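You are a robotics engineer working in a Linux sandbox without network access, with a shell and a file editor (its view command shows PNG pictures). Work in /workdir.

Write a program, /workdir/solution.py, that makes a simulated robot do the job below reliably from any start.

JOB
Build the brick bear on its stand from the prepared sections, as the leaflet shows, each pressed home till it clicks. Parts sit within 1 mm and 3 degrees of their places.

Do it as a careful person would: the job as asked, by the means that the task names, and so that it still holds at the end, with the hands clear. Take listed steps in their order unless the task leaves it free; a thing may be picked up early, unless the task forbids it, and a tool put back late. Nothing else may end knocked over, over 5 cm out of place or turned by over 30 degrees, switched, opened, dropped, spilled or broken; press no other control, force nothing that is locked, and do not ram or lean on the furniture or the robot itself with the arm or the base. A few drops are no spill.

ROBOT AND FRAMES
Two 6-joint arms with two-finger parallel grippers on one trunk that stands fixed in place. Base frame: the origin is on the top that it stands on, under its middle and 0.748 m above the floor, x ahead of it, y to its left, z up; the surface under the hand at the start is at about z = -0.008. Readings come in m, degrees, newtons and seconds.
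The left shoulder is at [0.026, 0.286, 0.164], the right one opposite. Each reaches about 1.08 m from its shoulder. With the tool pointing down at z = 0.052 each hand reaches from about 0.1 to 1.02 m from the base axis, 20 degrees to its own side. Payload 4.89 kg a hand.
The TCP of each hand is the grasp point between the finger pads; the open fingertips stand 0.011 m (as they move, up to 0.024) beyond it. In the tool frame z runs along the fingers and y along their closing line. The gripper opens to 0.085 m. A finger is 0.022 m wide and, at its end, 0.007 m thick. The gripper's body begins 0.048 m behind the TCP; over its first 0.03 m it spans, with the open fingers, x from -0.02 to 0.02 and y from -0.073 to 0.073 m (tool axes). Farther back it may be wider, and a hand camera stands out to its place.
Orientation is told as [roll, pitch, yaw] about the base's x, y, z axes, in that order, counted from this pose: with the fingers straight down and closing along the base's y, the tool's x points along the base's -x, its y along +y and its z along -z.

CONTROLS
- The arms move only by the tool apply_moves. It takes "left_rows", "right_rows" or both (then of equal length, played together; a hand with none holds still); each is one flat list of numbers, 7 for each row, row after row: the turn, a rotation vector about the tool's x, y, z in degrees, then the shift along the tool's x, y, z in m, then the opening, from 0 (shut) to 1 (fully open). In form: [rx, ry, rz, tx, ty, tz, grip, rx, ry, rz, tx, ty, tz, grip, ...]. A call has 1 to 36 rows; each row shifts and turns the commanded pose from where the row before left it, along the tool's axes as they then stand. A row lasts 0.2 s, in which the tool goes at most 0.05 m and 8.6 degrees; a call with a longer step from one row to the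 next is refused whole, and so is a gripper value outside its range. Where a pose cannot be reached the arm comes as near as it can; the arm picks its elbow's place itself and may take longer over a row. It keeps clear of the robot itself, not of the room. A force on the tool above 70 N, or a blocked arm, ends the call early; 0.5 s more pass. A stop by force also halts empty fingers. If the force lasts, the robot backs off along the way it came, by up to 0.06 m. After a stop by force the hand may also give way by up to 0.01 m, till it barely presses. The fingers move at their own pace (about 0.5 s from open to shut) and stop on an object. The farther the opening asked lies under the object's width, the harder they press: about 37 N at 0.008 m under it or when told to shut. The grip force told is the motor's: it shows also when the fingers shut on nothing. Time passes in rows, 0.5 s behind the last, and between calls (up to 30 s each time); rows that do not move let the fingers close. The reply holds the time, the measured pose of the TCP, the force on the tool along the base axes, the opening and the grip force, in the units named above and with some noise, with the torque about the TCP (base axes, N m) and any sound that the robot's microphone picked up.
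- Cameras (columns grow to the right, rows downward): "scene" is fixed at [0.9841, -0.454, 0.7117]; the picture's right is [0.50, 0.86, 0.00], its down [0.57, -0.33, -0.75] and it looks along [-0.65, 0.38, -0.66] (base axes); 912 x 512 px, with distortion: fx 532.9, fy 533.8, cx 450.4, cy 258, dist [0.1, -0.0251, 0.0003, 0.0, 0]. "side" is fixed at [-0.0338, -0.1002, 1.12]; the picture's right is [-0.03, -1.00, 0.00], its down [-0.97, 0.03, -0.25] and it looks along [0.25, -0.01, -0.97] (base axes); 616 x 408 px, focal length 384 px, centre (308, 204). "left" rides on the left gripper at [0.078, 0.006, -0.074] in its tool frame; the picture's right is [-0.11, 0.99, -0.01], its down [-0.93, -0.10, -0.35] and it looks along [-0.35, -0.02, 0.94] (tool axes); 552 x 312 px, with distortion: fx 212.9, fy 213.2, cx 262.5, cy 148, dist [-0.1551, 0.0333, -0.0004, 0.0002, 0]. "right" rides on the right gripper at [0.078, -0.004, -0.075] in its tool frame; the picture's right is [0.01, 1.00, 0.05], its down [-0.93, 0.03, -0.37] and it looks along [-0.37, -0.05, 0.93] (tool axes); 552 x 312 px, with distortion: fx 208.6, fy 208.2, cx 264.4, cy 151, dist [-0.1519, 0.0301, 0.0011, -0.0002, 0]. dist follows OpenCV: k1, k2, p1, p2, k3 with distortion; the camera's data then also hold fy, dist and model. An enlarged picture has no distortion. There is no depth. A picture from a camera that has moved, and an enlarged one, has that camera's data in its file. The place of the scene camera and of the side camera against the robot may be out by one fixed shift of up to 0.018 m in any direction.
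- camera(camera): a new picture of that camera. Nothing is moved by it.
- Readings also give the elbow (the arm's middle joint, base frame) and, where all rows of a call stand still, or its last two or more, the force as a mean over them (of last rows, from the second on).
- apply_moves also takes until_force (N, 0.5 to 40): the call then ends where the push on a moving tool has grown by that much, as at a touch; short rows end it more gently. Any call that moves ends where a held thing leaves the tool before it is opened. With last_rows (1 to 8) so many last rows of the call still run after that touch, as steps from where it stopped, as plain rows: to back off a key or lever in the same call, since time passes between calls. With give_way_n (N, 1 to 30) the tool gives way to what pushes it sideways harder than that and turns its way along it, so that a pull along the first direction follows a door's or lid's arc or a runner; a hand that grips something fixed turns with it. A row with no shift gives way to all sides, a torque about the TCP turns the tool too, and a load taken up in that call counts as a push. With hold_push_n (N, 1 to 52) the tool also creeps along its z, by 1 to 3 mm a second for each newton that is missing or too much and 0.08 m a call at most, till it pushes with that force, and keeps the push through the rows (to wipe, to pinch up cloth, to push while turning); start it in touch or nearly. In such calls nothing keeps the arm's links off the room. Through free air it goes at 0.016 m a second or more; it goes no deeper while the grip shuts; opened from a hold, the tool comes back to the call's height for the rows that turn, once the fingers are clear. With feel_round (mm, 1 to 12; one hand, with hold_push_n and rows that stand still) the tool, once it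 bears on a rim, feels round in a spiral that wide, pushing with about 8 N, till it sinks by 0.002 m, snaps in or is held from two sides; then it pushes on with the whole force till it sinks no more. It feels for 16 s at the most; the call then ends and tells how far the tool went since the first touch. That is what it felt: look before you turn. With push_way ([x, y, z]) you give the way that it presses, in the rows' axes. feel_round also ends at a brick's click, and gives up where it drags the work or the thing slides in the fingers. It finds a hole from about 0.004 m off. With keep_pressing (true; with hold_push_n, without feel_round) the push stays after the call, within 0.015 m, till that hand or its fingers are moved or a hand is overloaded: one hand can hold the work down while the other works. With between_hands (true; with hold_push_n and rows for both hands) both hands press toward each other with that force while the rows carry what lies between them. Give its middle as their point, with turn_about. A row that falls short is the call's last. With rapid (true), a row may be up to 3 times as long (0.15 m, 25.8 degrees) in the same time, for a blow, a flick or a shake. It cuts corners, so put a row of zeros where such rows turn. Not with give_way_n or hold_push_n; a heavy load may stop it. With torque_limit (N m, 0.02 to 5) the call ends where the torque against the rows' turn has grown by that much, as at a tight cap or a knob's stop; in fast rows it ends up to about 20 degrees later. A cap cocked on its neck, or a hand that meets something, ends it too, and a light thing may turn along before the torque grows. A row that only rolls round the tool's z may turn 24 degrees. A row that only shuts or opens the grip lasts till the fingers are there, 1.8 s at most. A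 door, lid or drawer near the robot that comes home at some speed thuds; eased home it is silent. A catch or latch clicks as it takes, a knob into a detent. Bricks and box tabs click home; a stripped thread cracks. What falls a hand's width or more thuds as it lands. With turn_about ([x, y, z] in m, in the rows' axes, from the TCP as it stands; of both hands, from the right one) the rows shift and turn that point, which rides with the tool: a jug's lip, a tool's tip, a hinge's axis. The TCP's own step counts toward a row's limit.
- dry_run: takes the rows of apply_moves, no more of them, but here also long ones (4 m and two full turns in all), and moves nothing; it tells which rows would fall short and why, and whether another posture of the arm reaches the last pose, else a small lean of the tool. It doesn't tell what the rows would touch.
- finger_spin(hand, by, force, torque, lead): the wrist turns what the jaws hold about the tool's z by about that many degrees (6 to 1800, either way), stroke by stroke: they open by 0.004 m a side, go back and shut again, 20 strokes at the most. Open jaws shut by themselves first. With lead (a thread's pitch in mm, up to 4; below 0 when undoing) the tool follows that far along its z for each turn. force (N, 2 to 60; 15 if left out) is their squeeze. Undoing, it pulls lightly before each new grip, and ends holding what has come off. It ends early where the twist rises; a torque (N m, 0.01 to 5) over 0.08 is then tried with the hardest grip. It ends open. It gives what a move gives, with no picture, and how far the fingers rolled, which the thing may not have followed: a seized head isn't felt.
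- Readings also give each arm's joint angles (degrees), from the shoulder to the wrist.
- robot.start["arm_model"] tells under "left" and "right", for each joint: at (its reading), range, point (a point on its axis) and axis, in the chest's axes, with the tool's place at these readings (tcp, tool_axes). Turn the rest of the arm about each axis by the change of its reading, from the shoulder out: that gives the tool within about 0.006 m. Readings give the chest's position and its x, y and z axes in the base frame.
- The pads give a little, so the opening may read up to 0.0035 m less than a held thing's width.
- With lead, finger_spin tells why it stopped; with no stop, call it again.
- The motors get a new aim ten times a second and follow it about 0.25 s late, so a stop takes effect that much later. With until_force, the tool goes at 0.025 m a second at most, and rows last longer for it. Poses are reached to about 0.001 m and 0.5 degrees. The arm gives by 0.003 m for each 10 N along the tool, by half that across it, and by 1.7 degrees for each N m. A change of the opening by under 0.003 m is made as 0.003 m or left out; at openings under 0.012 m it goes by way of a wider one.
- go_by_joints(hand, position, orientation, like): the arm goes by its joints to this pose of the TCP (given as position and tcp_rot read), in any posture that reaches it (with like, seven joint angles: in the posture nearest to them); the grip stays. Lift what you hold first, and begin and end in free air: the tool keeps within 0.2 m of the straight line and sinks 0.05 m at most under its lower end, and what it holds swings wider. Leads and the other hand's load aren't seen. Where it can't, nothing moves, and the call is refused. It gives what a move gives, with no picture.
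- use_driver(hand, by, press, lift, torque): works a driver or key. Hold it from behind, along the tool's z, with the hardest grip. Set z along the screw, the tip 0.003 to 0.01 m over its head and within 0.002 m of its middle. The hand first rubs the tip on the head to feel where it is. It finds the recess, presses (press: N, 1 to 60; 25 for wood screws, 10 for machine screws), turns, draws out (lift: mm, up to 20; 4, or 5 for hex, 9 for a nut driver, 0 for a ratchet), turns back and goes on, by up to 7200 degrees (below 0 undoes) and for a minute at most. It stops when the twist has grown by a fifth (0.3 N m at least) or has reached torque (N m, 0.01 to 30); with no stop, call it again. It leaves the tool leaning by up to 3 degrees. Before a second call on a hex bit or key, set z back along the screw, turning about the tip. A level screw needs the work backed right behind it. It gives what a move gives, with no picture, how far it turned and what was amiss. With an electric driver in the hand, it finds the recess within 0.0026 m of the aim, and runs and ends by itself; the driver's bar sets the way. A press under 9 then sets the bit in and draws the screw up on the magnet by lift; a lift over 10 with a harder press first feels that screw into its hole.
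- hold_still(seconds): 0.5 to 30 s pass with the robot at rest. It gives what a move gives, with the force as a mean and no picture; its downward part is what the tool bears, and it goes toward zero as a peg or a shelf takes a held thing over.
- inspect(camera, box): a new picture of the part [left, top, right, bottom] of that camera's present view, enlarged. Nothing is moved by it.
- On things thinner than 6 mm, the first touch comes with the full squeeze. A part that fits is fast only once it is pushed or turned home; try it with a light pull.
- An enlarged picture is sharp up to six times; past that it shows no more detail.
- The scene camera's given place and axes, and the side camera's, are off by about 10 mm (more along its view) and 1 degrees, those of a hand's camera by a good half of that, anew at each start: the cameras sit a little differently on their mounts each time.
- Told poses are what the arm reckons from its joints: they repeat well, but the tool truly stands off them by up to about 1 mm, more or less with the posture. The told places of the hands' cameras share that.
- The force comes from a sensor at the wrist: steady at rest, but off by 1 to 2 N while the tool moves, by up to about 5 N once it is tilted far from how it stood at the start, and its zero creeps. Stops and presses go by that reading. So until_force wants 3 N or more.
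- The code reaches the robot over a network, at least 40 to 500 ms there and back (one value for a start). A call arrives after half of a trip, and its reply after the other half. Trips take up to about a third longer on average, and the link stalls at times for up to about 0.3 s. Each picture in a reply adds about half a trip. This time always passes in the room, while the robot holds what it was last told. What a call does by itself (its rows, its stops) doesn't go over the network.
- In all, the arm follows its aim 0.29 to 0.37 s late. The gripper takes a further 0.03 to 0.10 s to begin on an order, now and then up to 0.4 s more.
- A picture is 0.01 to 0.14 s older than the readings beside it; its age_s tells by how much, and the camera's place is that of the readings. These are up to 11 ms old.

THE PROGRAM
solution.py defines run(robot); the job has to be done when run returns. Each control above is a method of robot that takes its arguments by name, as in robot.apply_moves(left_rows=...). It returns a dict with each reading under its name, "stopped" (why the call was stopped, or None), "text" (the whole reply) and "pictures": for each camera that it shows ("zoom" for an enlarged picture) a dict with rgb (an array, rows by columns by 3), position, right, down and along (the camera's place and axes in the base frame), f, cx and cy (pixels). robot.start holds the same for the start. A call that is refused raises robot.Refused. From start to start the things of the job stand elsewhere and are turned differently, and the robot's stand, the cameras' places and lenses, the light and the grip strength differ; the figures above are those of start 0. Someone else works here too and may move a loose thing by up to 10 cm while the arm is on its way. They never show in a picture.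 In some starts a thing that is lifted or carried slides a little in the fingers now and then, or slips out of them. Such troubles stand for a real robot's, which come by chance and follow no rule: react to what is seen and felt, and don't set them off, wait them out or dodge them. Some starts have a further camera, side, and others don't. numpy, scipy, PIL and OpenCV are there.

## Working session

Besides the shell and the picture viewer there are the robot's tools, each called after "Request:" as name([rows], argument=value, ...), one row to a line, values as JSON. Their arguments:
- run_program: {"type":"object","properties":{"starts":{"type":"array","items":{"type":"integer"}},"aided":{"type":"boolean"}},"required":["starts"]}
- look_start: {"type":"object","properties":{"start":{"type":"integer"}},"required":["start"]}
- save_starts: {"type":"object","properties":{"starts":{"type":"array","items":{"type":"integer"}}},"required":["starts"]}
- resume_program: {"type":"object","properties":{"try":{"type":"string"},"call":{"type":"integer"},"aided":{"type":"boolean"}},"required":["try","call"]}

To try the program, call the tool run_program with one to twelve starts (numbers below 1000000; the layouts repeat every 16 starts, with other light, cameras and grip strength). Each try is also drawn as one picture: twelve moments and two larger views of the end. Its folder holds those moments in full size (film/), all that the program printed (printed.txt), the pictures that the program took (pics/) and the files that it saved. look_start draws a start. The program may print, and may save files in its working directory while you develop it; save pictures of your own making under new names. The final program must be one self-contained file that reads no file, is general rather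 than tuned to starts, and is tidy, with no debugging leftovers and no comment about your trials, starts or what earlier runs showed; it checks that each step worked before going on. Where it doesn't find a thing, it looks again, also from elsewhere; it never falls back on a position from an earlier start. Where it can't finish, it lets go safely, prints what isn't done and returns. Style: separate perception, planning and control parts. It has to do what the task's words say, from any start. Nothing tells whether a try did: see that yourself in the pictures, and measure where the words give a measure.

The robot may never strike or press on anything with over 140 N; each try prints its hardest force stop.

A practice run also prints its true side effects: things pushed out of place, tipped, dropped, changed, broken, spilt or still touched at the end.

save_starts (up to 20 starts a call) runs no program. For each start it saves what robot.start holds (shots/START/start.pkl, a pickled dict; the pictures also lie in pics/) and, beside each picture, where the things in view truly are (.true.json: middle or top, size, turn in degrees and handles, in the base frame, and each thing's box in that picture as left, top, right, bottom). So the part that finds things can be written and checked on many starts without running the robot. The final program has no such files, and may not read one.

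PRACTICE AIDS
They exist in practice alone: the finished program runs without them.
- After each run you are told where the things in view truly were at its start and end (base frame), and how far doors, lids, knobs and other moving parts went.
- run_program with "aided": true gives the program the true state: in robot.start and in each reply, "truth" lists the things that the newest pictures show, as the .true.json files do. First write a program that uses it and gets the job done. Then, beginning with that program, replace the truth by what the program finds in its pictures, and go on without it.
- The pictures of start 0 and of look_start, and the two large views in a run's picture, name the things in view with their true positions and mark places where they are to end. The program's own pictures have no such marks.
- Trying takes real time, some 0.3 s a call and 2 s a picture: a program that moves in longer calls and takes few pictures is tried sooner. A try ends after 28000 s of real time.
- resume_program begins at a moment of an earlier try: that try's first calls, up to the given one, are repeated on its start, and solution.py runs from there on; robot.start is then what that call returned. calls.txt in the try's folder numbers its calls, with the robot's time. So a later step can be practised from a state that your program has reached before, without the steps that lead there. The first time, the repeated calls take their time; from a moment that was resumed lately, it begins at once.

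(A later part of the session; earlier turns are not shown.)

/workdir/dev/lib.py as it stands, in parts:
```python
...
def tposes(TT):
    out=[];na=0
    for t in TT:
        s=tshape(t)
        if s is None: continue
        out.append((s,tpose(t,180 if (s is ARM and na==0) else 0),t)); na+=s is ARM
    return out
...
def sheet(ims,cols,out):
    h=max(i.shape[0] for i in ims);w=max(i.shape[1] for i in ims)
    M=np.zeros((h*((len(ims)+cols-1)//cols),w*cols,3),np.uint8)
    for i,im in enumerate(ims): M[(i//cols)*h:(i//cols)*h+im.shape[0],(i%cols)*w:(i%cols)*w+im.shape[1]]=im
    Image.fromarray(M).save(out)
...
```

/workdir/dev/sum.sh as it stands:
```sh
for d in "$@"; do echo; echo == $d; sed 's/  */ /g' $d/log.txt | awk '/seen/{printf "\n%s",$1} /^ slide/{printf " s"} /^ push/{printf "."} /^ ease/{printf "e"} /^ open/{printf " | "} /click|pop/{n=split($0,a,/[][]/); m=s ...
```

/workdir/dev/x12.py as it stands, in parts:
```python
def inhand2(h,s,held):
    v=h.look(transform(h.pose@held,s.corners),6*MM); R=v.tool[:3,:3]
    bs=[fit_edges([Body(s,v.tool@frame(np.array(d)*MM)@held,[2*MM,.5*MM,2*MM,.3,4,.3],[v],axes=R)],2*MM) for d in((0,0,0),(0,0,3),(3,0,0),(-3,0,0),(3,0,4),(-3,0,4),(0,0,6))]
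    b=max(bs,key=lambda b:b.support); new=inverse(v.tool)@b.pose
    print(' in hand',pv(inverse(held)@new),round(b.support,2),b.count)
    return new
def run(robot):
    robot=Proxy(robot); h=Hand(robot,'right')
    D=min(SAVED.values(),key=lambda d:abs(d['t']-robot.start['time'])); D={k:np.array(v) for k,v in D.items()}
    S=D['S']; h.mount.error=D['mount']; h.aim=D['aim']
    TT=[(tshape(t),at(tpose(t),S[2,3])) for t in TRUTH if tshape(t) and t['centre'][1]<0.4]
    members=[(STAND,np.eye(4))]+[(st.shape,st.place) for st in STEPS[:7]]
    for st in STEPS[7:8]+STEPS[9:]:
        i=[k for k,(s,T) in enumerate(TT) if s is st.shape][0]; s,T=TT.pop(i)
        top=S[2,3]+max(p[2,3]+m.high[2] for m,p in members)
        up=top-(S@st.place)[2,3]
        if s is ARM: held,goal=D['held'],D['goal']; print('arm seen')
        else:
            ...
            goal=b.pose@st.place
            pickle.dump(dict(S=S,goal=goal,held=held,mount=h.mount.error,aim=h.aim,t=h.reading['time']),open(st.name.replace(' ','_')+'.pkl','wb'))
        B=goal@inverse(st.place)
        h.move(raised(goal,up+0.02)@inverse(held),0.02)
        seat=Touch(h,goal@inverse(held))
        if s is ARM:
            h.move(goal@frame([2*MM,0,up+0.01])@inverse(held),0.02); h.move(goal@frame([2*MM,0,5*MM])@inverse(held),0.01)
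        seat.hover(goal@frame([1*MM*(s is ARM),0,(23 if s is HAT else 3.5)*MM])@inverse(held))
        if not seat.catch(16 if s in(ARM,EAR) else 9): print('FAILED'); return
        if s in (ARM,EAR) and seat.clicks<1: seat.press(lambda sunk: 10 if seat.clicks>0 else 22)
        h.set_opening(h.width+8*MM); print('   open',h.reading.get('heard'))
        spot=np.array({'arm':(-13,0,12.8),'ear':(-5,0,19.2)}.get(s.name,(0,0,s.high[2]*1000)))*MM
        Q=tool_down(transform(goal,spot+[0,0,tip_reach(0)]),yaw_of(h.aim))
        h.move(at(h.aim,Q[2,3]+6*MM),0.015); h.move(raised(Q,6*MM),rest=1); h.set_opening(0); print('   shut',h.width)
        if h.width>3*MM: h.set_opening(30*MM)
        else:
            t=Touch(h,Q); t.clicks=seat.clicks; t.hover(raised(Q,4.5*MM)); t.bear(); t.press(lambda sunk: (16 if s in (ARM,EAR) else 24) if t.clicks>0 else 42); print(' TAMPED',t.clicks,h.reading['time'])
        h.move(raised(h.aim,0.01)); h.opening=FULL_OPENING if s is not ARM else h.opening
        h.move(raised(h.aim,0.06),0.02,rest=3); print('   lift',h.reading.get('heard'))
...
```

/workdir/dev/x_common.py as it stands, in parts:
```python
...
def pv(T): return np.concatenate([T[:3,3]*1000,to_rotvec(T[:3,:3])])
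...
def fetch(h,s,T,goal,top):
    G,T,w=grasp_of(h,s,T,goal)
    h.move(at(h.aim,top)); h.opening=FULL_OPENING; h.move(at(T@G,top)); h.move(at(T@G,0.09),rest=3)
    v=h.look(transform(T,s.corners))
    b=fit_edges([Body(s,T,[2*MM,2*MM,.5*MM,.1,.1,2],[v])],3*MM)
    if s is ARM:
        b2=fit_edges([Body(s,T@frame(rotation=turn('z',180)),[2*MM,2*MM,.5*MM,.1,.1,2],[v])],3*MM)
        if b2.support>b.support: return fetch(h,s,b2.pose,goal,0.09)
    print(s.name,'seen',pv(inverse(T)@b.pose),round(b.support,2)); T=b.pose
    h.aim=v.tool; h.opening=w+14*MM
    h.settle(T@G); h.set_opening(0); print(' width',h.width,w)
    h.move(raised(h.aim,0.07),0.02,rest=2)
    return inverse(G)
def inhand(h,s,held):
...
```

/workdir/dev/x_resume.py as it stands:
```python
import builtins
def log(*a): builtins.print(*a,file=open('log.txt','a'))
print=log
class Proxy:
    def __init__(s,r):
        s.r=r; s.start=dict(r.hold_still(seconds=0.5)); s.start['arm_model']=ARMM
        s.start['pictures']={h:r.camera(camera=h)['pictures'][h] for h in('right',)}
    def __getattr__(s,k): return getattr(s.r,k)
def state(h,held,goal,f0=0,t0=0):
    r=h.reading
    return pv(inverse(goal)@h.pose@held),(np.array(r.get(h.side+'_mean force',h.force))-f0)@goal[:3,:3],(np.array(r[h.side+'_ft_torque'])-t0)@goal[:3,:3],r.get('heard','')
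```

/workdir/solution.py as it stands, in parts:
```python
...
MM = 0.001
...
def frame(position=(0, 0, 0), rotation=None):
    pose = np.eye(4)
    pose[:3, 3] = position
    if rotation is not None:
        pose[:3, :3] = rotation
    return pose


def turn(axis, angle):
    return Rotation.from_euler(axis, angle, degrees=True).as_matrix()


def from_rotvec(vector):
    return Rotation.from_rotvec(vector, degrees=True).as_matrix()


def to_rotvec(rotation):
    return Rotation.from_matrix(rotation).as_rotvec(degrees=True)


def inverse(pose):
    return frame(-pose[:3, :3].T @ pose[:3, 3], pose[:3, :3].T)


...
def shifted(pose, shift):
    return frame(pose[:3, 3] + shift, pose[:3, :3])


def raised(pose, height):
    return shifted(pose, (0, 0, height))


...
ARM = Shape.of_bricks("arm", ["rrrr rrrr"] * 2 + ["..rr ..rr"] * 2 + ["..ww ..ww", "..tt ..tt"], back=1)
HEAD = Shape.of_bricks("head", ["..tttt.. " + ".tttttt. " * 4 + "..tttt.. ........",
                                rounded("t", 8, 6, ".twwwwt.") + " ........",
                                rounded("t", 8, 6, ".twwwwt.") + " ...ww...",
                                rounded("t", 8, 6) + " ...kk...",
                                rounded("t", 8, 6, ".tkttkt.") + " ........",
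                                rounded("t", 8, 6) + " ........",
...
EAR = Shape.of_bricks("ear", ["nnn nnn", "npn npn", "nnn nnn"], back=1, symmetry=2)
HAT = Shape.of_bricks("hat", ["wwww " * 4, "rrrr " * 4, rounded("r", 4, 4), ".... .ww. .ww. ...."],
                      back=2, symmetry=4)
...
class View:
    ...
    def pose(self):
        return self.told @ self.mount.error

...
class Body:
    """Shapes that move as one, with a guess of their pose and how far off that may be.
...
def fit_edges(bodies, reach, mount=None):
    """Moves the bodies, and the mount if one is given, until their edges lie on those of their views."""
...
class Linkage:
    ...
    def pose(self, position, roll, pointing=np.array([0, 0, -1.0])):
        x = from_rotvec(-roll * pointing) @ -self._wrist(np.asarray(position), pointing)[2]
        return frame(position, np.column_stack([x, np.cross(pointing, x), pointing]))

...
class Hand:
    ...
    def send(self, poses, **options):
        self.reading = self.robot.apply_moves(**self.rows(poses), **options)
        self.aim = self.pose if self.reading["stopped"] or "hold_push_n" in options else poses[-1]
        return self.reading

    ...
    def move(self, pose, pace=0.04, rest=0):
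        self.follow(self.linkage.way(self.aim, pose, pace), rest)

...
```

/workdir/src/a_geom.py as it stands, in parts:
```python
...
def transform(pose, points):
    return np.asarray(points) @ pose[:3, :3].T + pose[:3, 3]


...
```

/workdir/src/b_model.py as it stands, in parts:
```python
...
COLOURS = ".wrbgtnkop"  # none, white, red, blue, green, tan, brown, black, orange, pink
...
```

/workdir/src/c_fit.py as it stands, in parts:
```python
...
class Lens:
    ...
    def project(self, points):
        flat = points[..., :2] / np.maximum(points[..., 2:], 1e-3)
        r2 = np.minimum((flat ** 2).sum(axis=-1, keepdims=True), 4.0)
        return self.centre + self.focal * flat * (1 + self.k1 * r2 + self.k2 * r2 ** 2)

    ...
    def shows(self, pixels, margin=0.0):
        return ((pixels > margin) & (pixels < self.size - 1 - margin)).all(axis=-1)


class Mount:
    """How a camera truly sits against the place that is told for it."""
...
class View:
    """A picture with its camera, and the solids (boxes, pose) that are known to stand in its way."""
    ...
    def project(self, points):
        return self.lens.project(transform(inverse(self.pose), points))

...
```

```bash
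cd /workdir
cat > dev/x_seat.py <<'E'
STIFFNESS = 2.8 / MM

class Touch:
    def __init__(self, hand, target):
        self.hand, self.target, self.zero, self.clicks = hand, target, np.zeros(3), 0

    @property
    def offset(self):
        return self.hand.pose[:3, 3] - self.target[:3, 3]

    @property
    def load(self):
        return np.array(self.hand.reading[self.hand.side + "_mean force"]) - self.zero

    def go(self, aim, tag=''):
        heard = self.hand.send([aim] * 4).get("heard") or ""
        self.clicks += heard.count("click") - heard.count("pop")
        R=turn('z',-103)
        log('   ', tag, self.offset@R*1000, to_rotvec(self.hand.pose[:3,:3]@self.target[:3,:3].T)@R, self.load @ R, heard)

    def hover(self, tool):
        hand = self.hand
        hand.move(tool, 0.01, rest=2)
        self.go(frame(2 * tool[:3, 3] - hand.pose[:3, 3], from_rotvec(0.5 * to_rotvec(tool[:3, :3] @ hand.pose[:3, :3].T)) @ tool[:3, :3]), 'hover')
        self.go(hand.aim,'still')
        self.zero = self.zero + self.load

    def push(self, depth):
        self.go(shifted(self.hand.aim, np.append(0.7 * self.load[:2] / STIFFNESS, -depth)), 'push')

    def bear(self, force=2.0):
        for _ in range(40):
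            if self.load[2] > force:
                return
            self.push(MM)

    def press(self, enough):
        start, top = self.hand.aim, self.offset[2]
        for _ in range(30):
            if self.load[2] > enough(top - self.offset[2]):
                break
            self.push(2 * MM)
        self.go(raised(start, self.offset[2] - top), 'ease')
        return top - self.offset[2]

    def catch(self, limit, free):
        self.bear()
        level, lags = self.offset[2], []
        heading = np.degrees(np.arctan2(-self.offset[1], -self.offset[0]))
        hint = level < 4*MM
        for k in range(36):
            if hint:
                if k: self.push(0)
                self.press(lambda sunk: 0 if self.clicks > 0 or sunk > 1.9*MM else limit if k or sunk>0.25*MM else 7.5)
                if self.clicks > 0 or level - self.offset[2] > 0.9 * MM:
                    return True
            lags.append(self.hand.aim[:3, 3] - self.offset - self.load / -STIFFNESS)
            spot = np.mean(lags, axis=0) + (1.2 + 0.03 * k) * MM * turn("z", heading + 137 * k)[:, 0]
            self.go(frame((*spot[:2], self.hand.aim[2, 3]), self.hand.aim[:3, :3]), 'slide')
            held = np.linalg.norm(free @ self.load) > 0.6 * self.load[2] + 0.5
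            self.bear()
            if self.offset[2] < level - 3 * MM:
                level = self.offset[2]
            hint = level < 4*MM and (held or self.offset[2] < level - 0.35 * MM)
        return False
E
python3 - <<'E'
s=open('dev/x12.py').read()
s=s.replace("S=D['S'];","h.opening=0; HAT.symmetry=2 if D['t']<535 else 4\n    S=D['S'];")
s=s.replace("seat.catch(16 if s in(ARM,EAR) else 9)","seat.catch(22 if s is HEAD else 15, goal[:3,1:2].T if s in (ARM,HAT) else goal[:3,:2].T)")
s=s.replace("        if s in (ARM,EAR) and seat.clicks<1: seat.press(lambda sunk: 10 if seat.clicks>0 else 22)\n","")
s=s.replace("""    b=max(bs,key=lambda b:b.support); new""","""    b=max(bs,key=lambda b:b.support)
    b0=fit_edges([Body(s,v.tool@held,[.7*MM,.5*MM,.3*MM,.1,.2,.1],[v],axes=R)],1.5*MM); print('  tight',pv(inverse(v.tool@held)@b0.pose),b0.support,'loose',pv(inverse(v.tool@held)@b.pose),b.support)
    if b0.support>b.support-0.06: b=b0
    new""")
open('dev/x12.py','w').write(s)
s=open('dev/x_common.py').read()
s=s.replace("""    h.move(raised(h.aim,0.07),0.02,rest=2)
    return inverse(G)""","""    e=inverse(h.pose)@T@G; print(' grasp err',pv(e)); E=frame(e[:3,3]*[1,0,1],turn('y',to_rotvec(e[:3,:3])[1]))
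    h.move(raised(h.aim,0.07),0.02,rest=2)
    return E@inverse(G)""")
open('dev/x_common.py','w').write(s)
E
cat src/*.py dev/x_common.py dev/truth7.py dev/state019.py dev/x_resume.py dev/x_seat.py dev/x12.py > solution.py; python3 -c "import solution"
```

```text
(no output)
```

Request:
resume_program(try="019_start7", call=354)

```text
start 7: the program ran to its end; ended at 910 s after 267 calls; force stops 0; side effects: none; picture: runs/022_start7/film.png
truly, at the start (base frame, m): weighted stand middle [0.318, 0.004, 0.005], turned -103.0 degrees; brick bear boot middle [0.217, 0.172, 0.009], turned 62.0 degrees; brick bear boot middle [0.393, 0.238, 0.009], turned 8.0 degrees; brick bear leg middle [0.338, 0.352, 0.006], turned -145.0 degrees; brick bear leg middle [0.438, -0.152, 0.006], turned -23.0 degrees; brick bear hip piece middle [0.309, -0.29, 0.006], turned -47.0 degrees; brick bear chest piece middle [0.503, 0.141, 0.009], turned -67.0 degrees; brick bear scarf middle [0.251, -0.138, 0.003], turned 43.0 degrees; brick bear arm middle [0.256, 0.449, 0.015], turned -103.0 degrees; brick bear arm middle [0.281, 0.169, 0.015], turned 144.0 degrees; brick bear head middle [0.44, -0.036, 0.019], turned 125.0 degrees; brick bear ear middle [0.429, 0.082, 0.005], turned -3.0 degrees; brick bear ear middle [0.514, -0.276, 0.005], turned 21.0 degrees; brick bear hat middle [0.347, -0.178, 0.009], turned -81.0 degrees; leaflet middle [0.656, -0.01, 0.125], turned -93.0 degrees
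truly, at the end (base frame, m): weighted stand middle [0.318, 0.004, 0.005], turned -103.0 degrees; brick bear boot middle [0.315, 0.03, 0.025], turned -103.0 degrees; brick bear boot middle [0.304, -0.017, 0.025], turned -103.0 degrees; brick bear leg middle [0.312, -0.019, 0.048], turned 77.0 degrees; brick bear hip piece middle [0.318, 0.004, 0.067], turned -103.0 degrees; brick bear chest piece middle [0.318, 0.004, 0.089], turned -103.0 degrees; brick bear scarf middle [0.314, 0.005, 0.109], turned -103.0 degrees; brick bear arm middle [0.256, 0.449, 0.015], turned -103.0 degrees; brick bear arm middle [0.327, 0.043, 0.121], turned 77.0 degrees; brick bear head middle [0.315, 0.005, 0.137], turned -103.0 degrees; brick bear ear middle [0.325, 0.031, 0.169], turned 77.0 degrees; brick bear ear middle [0.312, -0.023, 0.169], turned 77.0 degrees; brick bear hat middle [0.319, 0.004, 0.172], turned -103.0 degrees; leaflet middle [0.656, -0.01, 0.125], turned -93.0 degrees
```

Request:
resume_program(try="019_start23", call=330)

```text
start 23: the program ran to its end; ended at 958 s after 259 calls; force stops 0; side effects: none; picture: runs/023_start23/film.png
truly, at the start (base frame, m): weighted stand middle [0.318, 0.004, 0.005], turned -103.0 degrees; brick bear boot middle [0.217, 0.172, 0.009], turned 62.0 degrees; brick bear boot middle [0.393, 0.238, 0.009], turned 8.0 degrees; brick bear leg middle [0.338, 0.352, 0.006], turned -145.0 degrees; brick bear leg middle [0.438, -0.152, 0.006], turned -23.0 degrees; brick bear hip piece middle [0.309, -0.29, 0.006], turned -47.0 degrees; brick bear chest piece middle [0.503, 0.141, 0.009], turned -67.0 degrees; brick bear scarf middle [0.251, -0.138, 0.003], turned 43.0 degrees; brick bear arm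 middle [0.256, 0.449, 0.015], turned -103.0 degrees; brick bear arm middle [0.281, 0.169, 0.015], turned 144.0 degrees; brick bear head middle [0.44, -0.036, 0.019], turned 125.0 degrees; brick bear ear middle [0.429, 0.082, 0.005], turned -3.0 degrees; brick bear ear middle [0.514, -0.276, 0.005], turned 21.0 degrees; brick bear hat middle [0.347, -0.178, 0.009], turned -81.0 degrees; leaflet middle [0.656, -0.01, 0.125], turned -93.0 degrees
truly, at the end (base frame, m): weighted stand middle [0.318, 0.004, 0.005], turned -103.0 degrees; brick bear boot middle [0.316, 0.03, 0.025], turned -103.0 degrees; brick bear boot middle [0.304, -0.017, 0.025], turned -103.0 degrees; brick bear leg middle [0.323, 0.028, 0.048], turned -103.0 degrees; brick bear leg middle [0.312, -0.019, 0.048], turned 77.0 degrees; brick bear hip piece middle [0.318, 0.004, 0.067], turned -103.0 degrees; brick bear chest piece middle [0.318, 0.004, 0.089], turned -104.0 degrees; brick bear scarf middle [0.314, 0.005, 0.109], turned -104.0 degrees; brick bear arm middle [0.256, 0.449, 0.015], turned -103.0 degrees; brick bear arm middle [0.327, 0.043, 0.121], turned 76.0 degrees; brick bear head middle [0.314, 0.005, 0.137], turned -104.0 degrees; brick bear ear middle [0.324, 0.031, 0.169], turned 76.0 degrees; brick bear ear middle [0.311, -0.023, 0.168], turned 76.0 degrees; brick bear hat middle [0.318, 0.004, 0.172], turned -14.0 degrees; leaflet middle [0.656, -0.01, 0.125], turned -93.0 degrees
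```

```bash
cd /workdir; bash dev/sum.sh runs/022* runs/023*; echo; grep -h -E "seen|grasp err|tight|bear" runs/022*/log.txt runs/023*/log.txt | sed 's/  */ /g' | cut -c1-200
```

```text
== runs/022_start7

arm.....e s. s s.....< click z0.14 19.99N>e | .........e  TAMPED 1 584.7 P0.8
head....e s s s s s s s....< click z0.11 15.32N>e | ..........e  TAMPED 1 667.0 P0.8
ear.....e s......e | ......< click z-0.4 2.3N>...e  TAMPED 1 740.1 P0.79
ear.....e s...< click z-0.16 9.5N>e | .........e  TAMPED 1 808.3 P0.92
hat..... s.................. s.....e | .......< click z-0.2 12.46N>...e  TAMPED 1 906.8 P0.84

== runs/023_start23

arm....e s......e | ......< click z0.26 7.2N>..e  TAMPED 1 599.4 P0.82
head....e s.....< click z-0.17 17.58N>e | .........e  TAMPED 1 681.2 P0.82
ear.....e s......e | ......< click z0.17 7.22N>...e  TAMPED 1 762.9 P0.8
ear....e s s s s...< click z0.36 7.68N>e | .........e  TAMPED 1 842.8 P0.93
hat...... s...... s................e | .......< click z0.12 9.74N>...e  TAMPED 1 953.9 P0.86

arm seen
head seen [ 0.75 1.02 0.18 0.02 0.05 -0.1 ] 0.82
 grasp err [ 0.13 -1.08 -0.19 -0.08 -0.25 0.1 ]
 tight [ 0.01 0.09 -0.18 -0.01 -0.04 0. ] 0.7579321690188401 loose [ 0.16 0.06 -0.17 -0.03 -0.59 0.05] 0.7897522990046241
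 bear [-0.11 0.04 -0.32 -0. -0.01 -0.03] 0.89 147 608.7
ear seen [-1.03 -0.17 0.02 -0. 0. 0.06] 0.86
 grasp err [ 0.22 -0.17 -0.46 0. -0.2 -0.06]
 tight [-0.08 -0. -0.03 -0. -0.01 0. ] 0.7132277987242281 loose [-0.19 -0. -0.06 -0. 1.16 0. ] 0.785645090907164
 bear [ 0.39 -0.54 -0.14 0. -0. -0.06] 0.86 150 688.7
ear seen [ 1.42 -0.71 -0.12 0. -0. 0.26] 0.8
 grasp err [ 0.26 -0.18 -0.52 0.1 0. -0.36]
 tight [-0.08 0.12 0.05 -0. 0.01 0. ] 0.7850250030671413 loose [ 0.21 0.13 0.26 -0.01 -1.25 0.01] 0.8053179325766209
 bear [-0.15 0.54 -0.21 -0.01 -0.03 -0.13] 0.77 191 760.9
hat seen [ 0.75 -1.38 -0.19 -0. 0. 0.33] 0.82
 grasp err [-0.23 0.51 0.14 0.1 0.1 0.17]
 tight [ 0.01 0.05 -0.01 -0. -0.08 0. ] 0.7513315256056455 loose [ 0.22 0.05 -0.13 -0.01 -0.89 0.02] 0.8279109070655025
 bear [-0.02 0.23 -0.24 -0. 0. -0.05] 0.78 186 828.3
arm seen
head seen [-0.13 -0.26 -0.21 0. 0.06 -0.12] 0.79
 grasp err [ 0.2 0.23 -0.14 0.1 0.14 0.02]
 tight [ 0.42 0.26 -0.43 -0.02 0.09 -0.06] 0.7130239884063162 loose [ 0.33 0.26 -0.53 -0.08 0.21 -0.18] 0.7449145747705294
 bear [-0.1 0.25 -0.06 -0.01 -0. -0.14] 0.92 138 625.7
ear seen [ 0.32 0.2 0.05 -0. 0. -0.02] 0.87
 grasp err [ 0.87 -0.01 0.88 0.2 0.1 0.02]
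 tight [-0.39 -0.16 -0.09 0. 0. 0. ] 0.6704066837479888 loose [-0.3 -0.17 -0.47 0. 1.07 0.01] 0.8662369050202416
 bear [ 0.31 -0.08 -0.22 -0. -0. -0.18] 0.82 100 705.0
ear seen [ 0.15 0.63 -0.04 -0. 0. -0.07] 0.81
 grasp err [-0.06 -0.1 0.07 0.1 -0.1 -0.13]
 tight [ 0.19 0.22 -0.07 -0. 0. 0. ] 0.7686419836075409 loose [ 0.14 0.21 -0.33 -0.02 -1.29 0.01] 0.7925838232498144
 bear [-0.52 0.29 -0.18 -0. -0.02 -0.25] 0.77 166 786.2
hat seen [-0.19 0.83 0.11 -0. -0.01 0.44] 0.82
 grasp err [ 0.02 0.32 -0.09 0.1 -0.2 0.06]
 tight [ 0.14 0.27 -0.02 -0.01 -0.04 -0.01] 0.7217257351761568 loose [ 0.08 0.26 -0.54 -0.08 -0.85 -0.05] 0.8165244824029587
 bear [-0.31 0.24 -0.19 -0. 0.01 -0.39] 0.79 181 866.6
```

```bash
cd /workdir
cat dev/lib.py; python3 - <<'E'
import pickle,numpy as np,cv2
ims=[]
for s in (1,2,4,10,11,13):
    d=pickle.load(open(f'runs/006_start{s}/data.pkl','rb'))
    p=[p for p in d['pics'] if p['tag']=='survey']
    if s==1: print([(q['tag'],q['hand'],np.round(q['position'],2).tolist(),np.round(q['along'],2).tolist()) for q in p]); print(d['start']['arm_model']['right'])
    ims+= [q['rgb'] for q in p[:2]]
M=np.vstack([np.hstack(ims[i:i+3]) for i in range(0,12,3)])
cv2.imwrite('/tmp/a.png',M[...,::-1])
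E
```

```text
import glob,pickle,sys,time,os
import numpy as np
from PIL import Image
np.set_printoptions(precision=2,suppress=True,linewidth=200)
for _f in sorted(glob.glob('/workdir/src/*.py')):
    exec(compile(open(_f).read(),_f,'exec'),globals())
BY={s.name:s for s in SHAPES}
def tshape(t):
    n=t['name'].replace('brick bear ','').replace('weighted ',''); return BY.get(n)
def tpose(t,flip=0):
    s=tshape(t); R=turn('z',t['yaw']+flip); p=np.array(t['centre'])-R@s.middle; p[2]=t['foot_top_z'][0]
    return frame(p,R)
def tposes(TT):
    out=[];na=0
    for t in TT:
        s=tshape(t)
        if s is None: continue
        out.append((s,tpose(t,180 if (s is ARM and na==0) else 0),t)); na+=s is ARM
    return out
def overlay(view,bodies,k=1):
    im=cv2.resize((view.rgb*255).astype(np.uint8),None,fx=k,fy=k,interpolation=cv2.INTER_CUBIC)
    for b in bodies:
        m=EdgeMatches(b,view,b.visible_edges(view),0.5*MM); a=m.agreement()
        for p,w in zip(view.project(transform(b.pose,m.points)),a):
            q=((p+.5)*k-.5)*16
            cv2.circle(im,(int(q[0]),int(q[1])),18,(0,255,255) if w>.35 else (255,0,255),-1,cv2.LINE_AA,4)
    return im
def sheet(ims,cols,out):
    h=max(i.shape[0] for i in ims);w=max(i.shape[1] for i in ims)
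    M=np.zeros((h*((len(ims)+cols-1)//cols),w*cols,3),np.uint8)
    for i,im in enumerate(ims): M[(i//cols)*h:(i//cols)*h+im.shape[0],(i%cols)*w:(i%cols)*w+im.shape[1]]=im
    Image.fromarray(M).save(out)
def pv(T): return np.concatenate([T[:3,3]*1000,to_rotvec(T[:3,:3])])
[('survey', 'left', [0.34, 0.24, 0.42], [0.37, 0.02, -0.93]), ('survey', 'left', [0.34, -0.01, 0.42], [0.37, 0.02, -0.93]), ('survey', 'left', [0.17, -0.01, 0.42], [0.37, 0.02, -0.93]), ('survey', 'left', [0.19, 0.19, 0.42], [0.37, 0.02, -0.93]), ('survey', 'right', [0.34, -0.24, 0.42], [0.39, 0.05, -0.92]), ('survey', 'right', [0.34, 0.01, 0.42], [0.38, 0.05, -0.92]), ('survey', 'right', [0.17, 0.01, 0.42], [0.38, 0.05, -0.92]), ('survey', 'right', [0.19, -0.19, 0.42], [0.38, 0.05, -0.92])]
{'at': [4.19, -5.38, 0.0, 99.0, 93.66, 89.94, 4.23], 'range': [[-170.0, 170.0], [-95.0, 112.0], [0.0, 0.0], [2.0, 164.0], [-66.0, 273.0], [-170.0, 170.0], [-175.0, 175.0]], 'point': [[0.06, -0.42, 0.0], [0.0499, -0.2824, 0.0], [0.0499, -0.2824, 0.0], [0.0198, -0.4159, 0.4232], [0.4099, -0.3873, 0.3984], [0.4007, -0.2607, 0.3984], [0.5005, -0.2533, 0.2985]], 'axis': [[0.0, 0.0, 1.0], [-0.0731, 0.9973, 0.0], [0.0, 0.0, 0.0], [-0.0731, 0.9973, 0.0], [0.0731, -0.9973, 0.0], [-0.9973, -0.0731, -0.0008], [0.0007, 0.0011, -1.0]], 'slides': [False, False, False, False, False, False, False], 'tcp': [0.5006, -0.2531, 0.1565], 'tool_axes': [[-1.0, 0.0007, -0.0007], [0.0007, 1.0, 0.0011], [0.0007, 0.0011, -1.0]]}
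```

View /tmp/a.png

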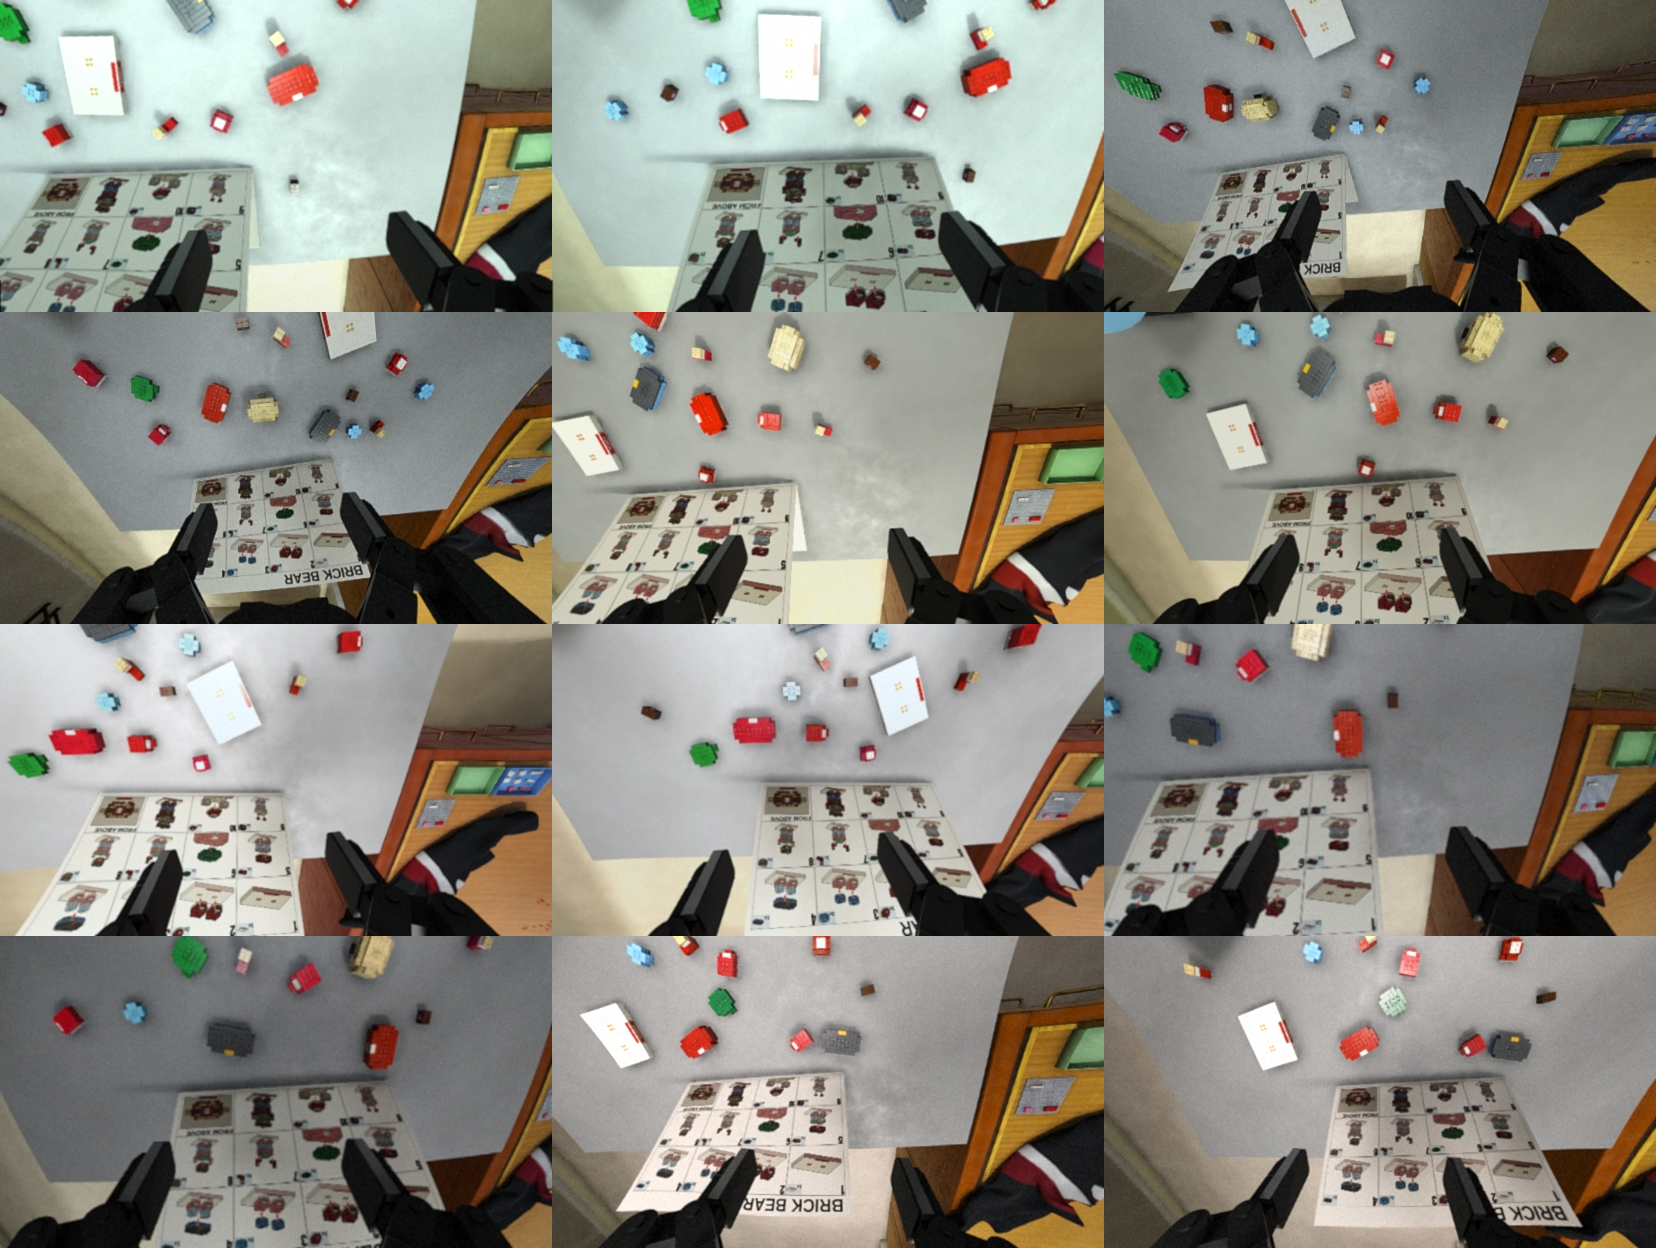

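```bash
cd /workdir && cat dev/t_survey.py; cat > dev/t_prep.py <<'E'
exec(open('/workdir/dev/lib.py').read())
# calibrates the mounts of the recorded sets so that the truth can be drawn into every picture
out={}
for f in sorted(glob.glob('runs/00[67]_start*/data.pkl')):
    d=pickle.load(open(f,'rb')); TT=tposes(d['truth']); M={}
    for hand in('left','right'):
        m=Mount(); ps=[p for p in d['pics'] if p.get('hand')==hand and p['tag']!='leaflet' and p['tag']!='survey']
        vs=[View(p,m) for p in ps]
        if not vs: continue
        bs=[]
        for s,T,t in TT:
            w=[v for v in vs if v.lens.shows(v.project(transform(T,s.middle)),20)][-3:]
            if w: bs.append(Body(s,T,[.7*MM,.7*MM,.5*MM,.1,.1,.7],w))
        if not bs: continue
        fit_edges(bs,14*MM,m); fit_edges(bs,4*MM,m)
        print(f,hand,len(vs),pv(m.error),np.array([b.support for b in bs]))
        M[hand]=m.error
    out[f]=M
pickle.dump(out,open('dev/mounts.pkl','wb'))
E
time python3 dev/t_prep.py
```

```text
import pickle,glob,numpy as np
from PIL import Image
rows=[];lf=[]
for f in sorted(glob.glob('runs/006*/data.pkl')):
    d=pickle.load(open(f,'rb'))
    P=[p for p in d['pics'] if p['tag'] in('survey','survey2')]
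    rows.append(np.hstack([P[i]['rgb'][:312] for i in (0,3,5,6)]))
    lf+=[p['rgb'][:312][::-1,::-1] for p in d['pics'] if p['tag']=='leaflet']
Image.fromarray(np.vstack(rows[:4])).save('pics/p1.png')
Image.fromarray(np.vstack([np.hstack(lf[:4]),np.hstack(lf[4:])])).save('pics/p2.png')
runs/006_start1/data.pkl left 4 [ 0.27  0.31 -2.76 -0.53  0.15  0.08] [0.87 0.52 0.68 0.69 0.6  0.88 0.84 0.35 0.79 0.87 0.5 ]
runs/006_start1/data.pkl right 11 [-2.29 -3.36  8.71 -0.07 -0.09 -0.41] [0.7  0.22 0.43 0.61 0.34 0.34 0.34 0.64 0.17 0.37 0.58 0.37 0.2  0.33]
runs/006_start10/data.pkl left 14 [-4.71 -3.23 -1.97  0.44  0.32 -0.43] [0.75 0.54 0.61 0.96 0.81 0.62 0.55 0.78 0.37 0.75 0.64 0.77 0.44]
runs/006_start10/data.pkl right 11 [-0.57 -9.88 -8.73 -0.91  0.34 -0.36] [0.31 0.54 0.11 0.29 0.34 0.54 0.6  0.57 0.13 0.62 0.33 0.33 0.32 0.27]
runs/006_start11/data.pkl left 9 [ 2.79  8.97 -6.85  0.25  0.02  0.07] [0.7  0.78 0.69 0.86 0.6  0.71 0.72 0.32 0.8  0.59 0.56 0.69 0.5 ]
runs/006_start11/data.pkl right 16 [10.11 -2.94 -6.12 -0.59 -0.74  0.22] [0.42 0.69 0.42 0.69 0.65 0.63 0.52 0.32 0.17 0.25 0.37 0.45 0.45 0.52]
runs/006_start13/data.pkl left 14 [ 0.49 -1.33 -2.8   0.33  0.35  0.06] [0.73 0.73 0.58 0.72 0.71 0.75 0.71 0.79 0.7  0.73 0.67]
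runs/006_start13/data.pkl right 6 [ 2.04  8.38  1.22  0.79 -0.49  0.02] [0.67 0.77 0.47 0.27 0.72 0.5  0.78 0.78 0.26 0.7  0.29 0.58 0.5  0.49]
runs/006_start15/data.pkl left 14 [-5.05 -0.92  1.93 -0.34  0.15  0.35] [0.7  0.65 0.77 0.86 0.83 0.7  0.8  0.5  0.7  0.73 0.7  0.8  0.5 ]
runs/006_start15/data.pkl right 11 [-5.43 -8.6   6.47 -0.25  0.04 -0.15] [0.7  0.33 0.35 0.53 0.36 0.28 0.41 0.38 0.06 0.1  0.61 0.24 0.53 0.5 ]
runs/006_start2/data.pkl left 14 [ 3.44  2.3  -0.56  0.12  0.17  0.76] [0.7  0.57 0.75 0.77 0.45 0.62 0.73 0.34 0.66 0.67 0.71 0.5  0.52]
runs/006_start2/data.pkl right 11 [-1.76  4.49  2.97  0.45  0.62  0.42] [0.44 0.49 0.51 0.4  0.52 0.53 0.78 0.62 0.35 0.54 0.65 0.49 0.54 0.36]
runs/006_start4/data.pkl left 14 [  6.85  -0.58 -12.15   0.    -0.24  -0.02] [0.61 0.9  0.74 0.78 0.71 0.84 0.36 0.78 0.76 0.7  0.82 0.47]
runs/006_start4/data.pkl right 11 [ 2.76 -5.8   6.92 -0.03  0.09 -0.14] [0.45 0.48 0.6  0.61 0.67 0.62 0.75 0.43 0.39 0.24 0.45 0.16 0.15 0.58]
runs/006_start7/data.pkl left 9 [-3.38 -6.06  6.04 -0.06  0.19 -0.03] [0.71 0.74 0.6  0.8  0.79 0.74 0.78 0.64 0.38 0.71 0.53 0.56 0.82 0.56]
runs/006_start7/data.pkl right 11 [-3.37  1.24 -2.99  0.41 -0.07 -0.08] [0.83 0.33 0.31 0.21 0.57 0.47 0.44 0.84 0.32 0.33 0.56 0.34 0.57 0.58]
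runs/007_start7/data.pkl left 14 [-2.78 -5.67  2.7  -0.13 -0.08 -0.77] [0.23 0.21 0.37 0.11 0.21 0.14 0.5  0.32 0.25]
real	0m14.519s
user	0m27.217s
sys	0m0.216s
```

```bash
cd /workdir && ls runs/023_start23/film; ls runs/003_start1/pics runs/004_start1/pics runs/002_start0/pics | grep png | tr '\n' ' '; python3 - <<'E'
from PIL import Image
import glob
f=sorted(glob.glob('runs/023_start23/film/*'))
ims=[Image.open(x).convert('RGB') for x in (f[-1],'start0/pics/000_side.png')]
print([i.size for i in ims])
M=Image.new('RGB',(912+760,512)); M.paste(ims[0].resize((912,512)),(0,0)); M.paste(ims[1].resize((760,504)),(912,0)); M.save('/tmp/a.png')
E
```

```text
00_542s.png
01_571s.png
02_601s.png
03_633s.png
04_668s.png
05_703s.png
06_742s.png
07_782s.png
08_823s.png
09_867s.png
10_914s.png
11_958s.png
000_left.png 000_right.png 000_scene.png 000_side.png 005_right.png 006_zoom.png 007_zoom.png 008_zoom.png 009_zoom.png 010_zoom.png 011_zoom.png 012_zoom.png 013_zoom.png 014_zoom.png 015_zoom.png 016_zoom.png 017_zoom.png 000_left.png 000_right.png 000_scene.png 000_side.png 000_left.png 000_right.png 000_scene.png 000_side.png 005_zoom.png 007_zoom.png 010_zoom.png 012_zoom.png 015_zoom.png 017_zoom.png 020_zoom.png 022_zoom.png 025_zoom.png 027_zoom.png 030_zoom.png 032_zoom.png 035_zoom.png 037_zoom.png 040_zoom.png 042_zoom.png 045_zoom.png 047_zoom.png 050_zoom.png 052_zoom.png 055_zoom.png 057_zoom.png 060_zoom.png 062_zoom.png [(640, 400), (616, 408)]
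```

View /tmp/a.png

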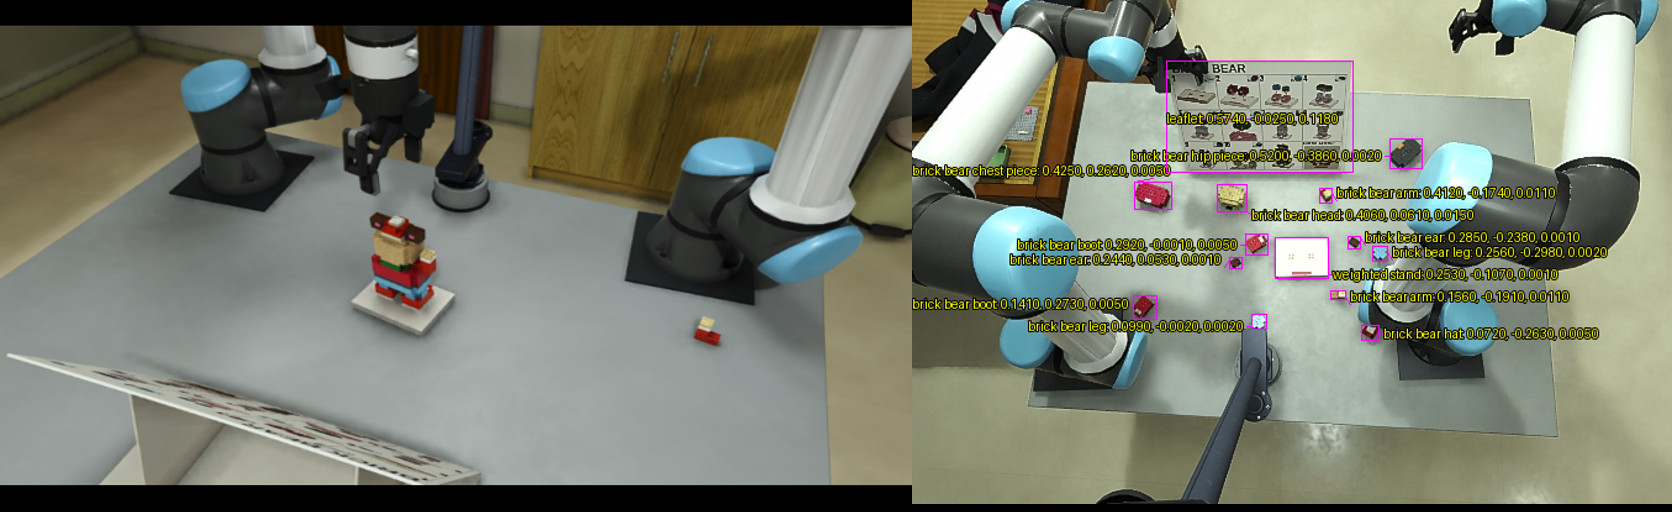

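```bash
cd /workdir && cat > dev/t_col.py <<'E'
exec(open('/workdir/dev/lib.py').read())
MO=pickle.load(open('dev/mounts.pkl','rb')); S={c:[] for c in COLOURS}; rng=np.random.default_rng(0); items=[]
def paint(view,s,T):
    im=np.zeros(view.rgb.shape[:2],np.uint8); eye=transform(inverse(T),view.pose[:3,3]); c=s.faces.mean(1)
    vis=np.where(((eye-c)*s.face_normals).sum(1)>0)[0]; vis=vis[np.argsort(-np.linalg.norm(eye-c[vis],axis=1))]
    for i in vis: cv2.fillConvexPoly(im,np.round(view.project(transform(T,s.faces[i]))).astype(np.int32),int(s.face_colours[i]))
    return im
for f,M in MO.items():
    if '007' in f: continue
    d=pickle.load(open(f,'rb')); TT=tposes(d['truth'])
    for k,p in enumerate(d['pics']):
        if p.get('hand') not in M or p['tag'] in('leaflet','survey'): continue
        m=Mount(); m.error=M[p['hand']]; v=View(p,m); tab=np.median(v.rgb.reshape(-1,3),axis=0)
        for s,T,t in TT:
            if not v.lens.shows(v.project(transform(T,s.corners)),3).all(): continue
            b=max([fit_edges([Body(s,T@frame(rotation=turn('z',a)),[3*MM,3*MM,1*MM,.1,.1,1],[v])],4*MM) for a in((0,180) if s is ARM else (0,))],key=lambda b:b.support)
            if b.support<0.55: continue
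            items.append((f,k,s.name,b.pose))
            im=paint(v,s,b.pose)
            ring=(cv2.dilate(im,np.ones((61,61),np.uint8))>0)&(cv2.dilate(im,np.ones((5,5),np.uint8))==0)
            tab=np.median(v.rgb[ring],axis=0)
            for c in range(len(COLOURS)):
                mk=cv2.erode((im==c).astype(np.uint8),np.ones((3,3),np.uint8))>0 if c else ring
                px=v.rgb[mk]
                if len(px)>5: S[COLOURS[c]].append(np.hstack([px[rng.integers(len(px),size=60)],np.tile(tab,(60,1))]))
S={c:np.vstack(x) for c,x in S.items() if x}
pickle.dump((S,items),open('dev/col.pkl','wb')); print(len(items))
ims=[]
for c,x in S.items():
    r=x[:,:3]/x[:,3:]; v=r.max(1); a=(r[:,0]-(r[:,1]+r[:,2])/2)/(v+.1); b=(r[:,1]-r[:,2])*.866/(v+.1)
    sat=np.hypot(a,b); hue=np.degrees(np.arctan2(b,a)); q=[3,15,50,85,97]
    print(c,len(x),'v',np.percentile(v,q),'sat',np.percentile(sat,q),'hue',np.percentile((hue[sat>.08]+90)%360-90,q).round())
    im=np.full((200,400,3),255,np.uint8)
    for i in range(0,len(x),max(1,len(x)//2500)):
        col=tuple(int(t) for t in x[i,:3]*200)
        cv2.circle(im,(int(90+100*a[i]),int(110-100*b[i])),0,col); cv2.circle(im,(int(205+190*sat[i]),int(198-80*v[i])),0,col)
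    cv2.putText(im,c,(5,15),0,.6,(0,0,0)); cv2.line(im,(203,0),(203,200),(0,0,0)); cv2.line(im,(200,118),(208,118),(255,0,0)); cv2.circle(im,(90,110),3,(255,0,0)); cv2.rectangle(im,(0,0),(399,199),(0,0,0)); ims.append(im)
sheet(ims,4,'/tmp/a.png')
E
python3 dev/t_col.py
```

```text
425
. 25500 v [0.51 0.88 1.01 1.08 1.2 ] sat [0.   0.   0.01 0.02 0.06] hue [ -8.   3.  39. 204. 220.]
w 9120 v [0.39 0.75 1.37 1.66 1.86] sat [0.02 0.04 0.06 0.11 0.22] hue [-6.  7. 25. 48. 60.]
r 12060 v [0.32 0.52 1.06 1.39 1.61] sat [0.23 0.43 0.67 0.8  0.86] hue [-10.  -4.   4.   8.  11.]
b 5100 v [0.32 0.47 1.3  1.78 2.14] sat [0.1  0.22 0.33 0.42 0.49] hue [188. 196. 207. 214. 218.]
g 2400 v [0.21 0.53 0.8  1.05 1.41] sat [0.1  0.31 0.55 0.65 0.7 ] hue [120. 122. 132. 142. 144.]
t 5940 v [0.55 0.99 1.33 1.59 1.83] sat [0.13 0.23 0.31 0.39 0.46] hue [34. 39. 45. 48. 51.]
n 3660 v [0.15 0.26 0.49 0.71 1.03] sat [0.08 0.17 0.34 0.48 0.56] hue [ 5. 12. 18. 27. 32.]
k 2880 v [0.11 0.21 0.51 0.73 1.03] sat [0.01 0.01 0.03 0.06 0.19] hue [  3.  35.  45.  66. 220.]
o 2880 v [0.99 1.19 1.39 1.56 1.68] sat [0.24 0.37 0.62 0.76 0.84] hue [35. 38. 42. 46. 49.]
p 600 v [0.29 0.39 0.64 1.12 1.33] sat [0.23 0.26 0.31 0.37 0.42] hue [-26. -24. -12.  -3.   0.]
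```

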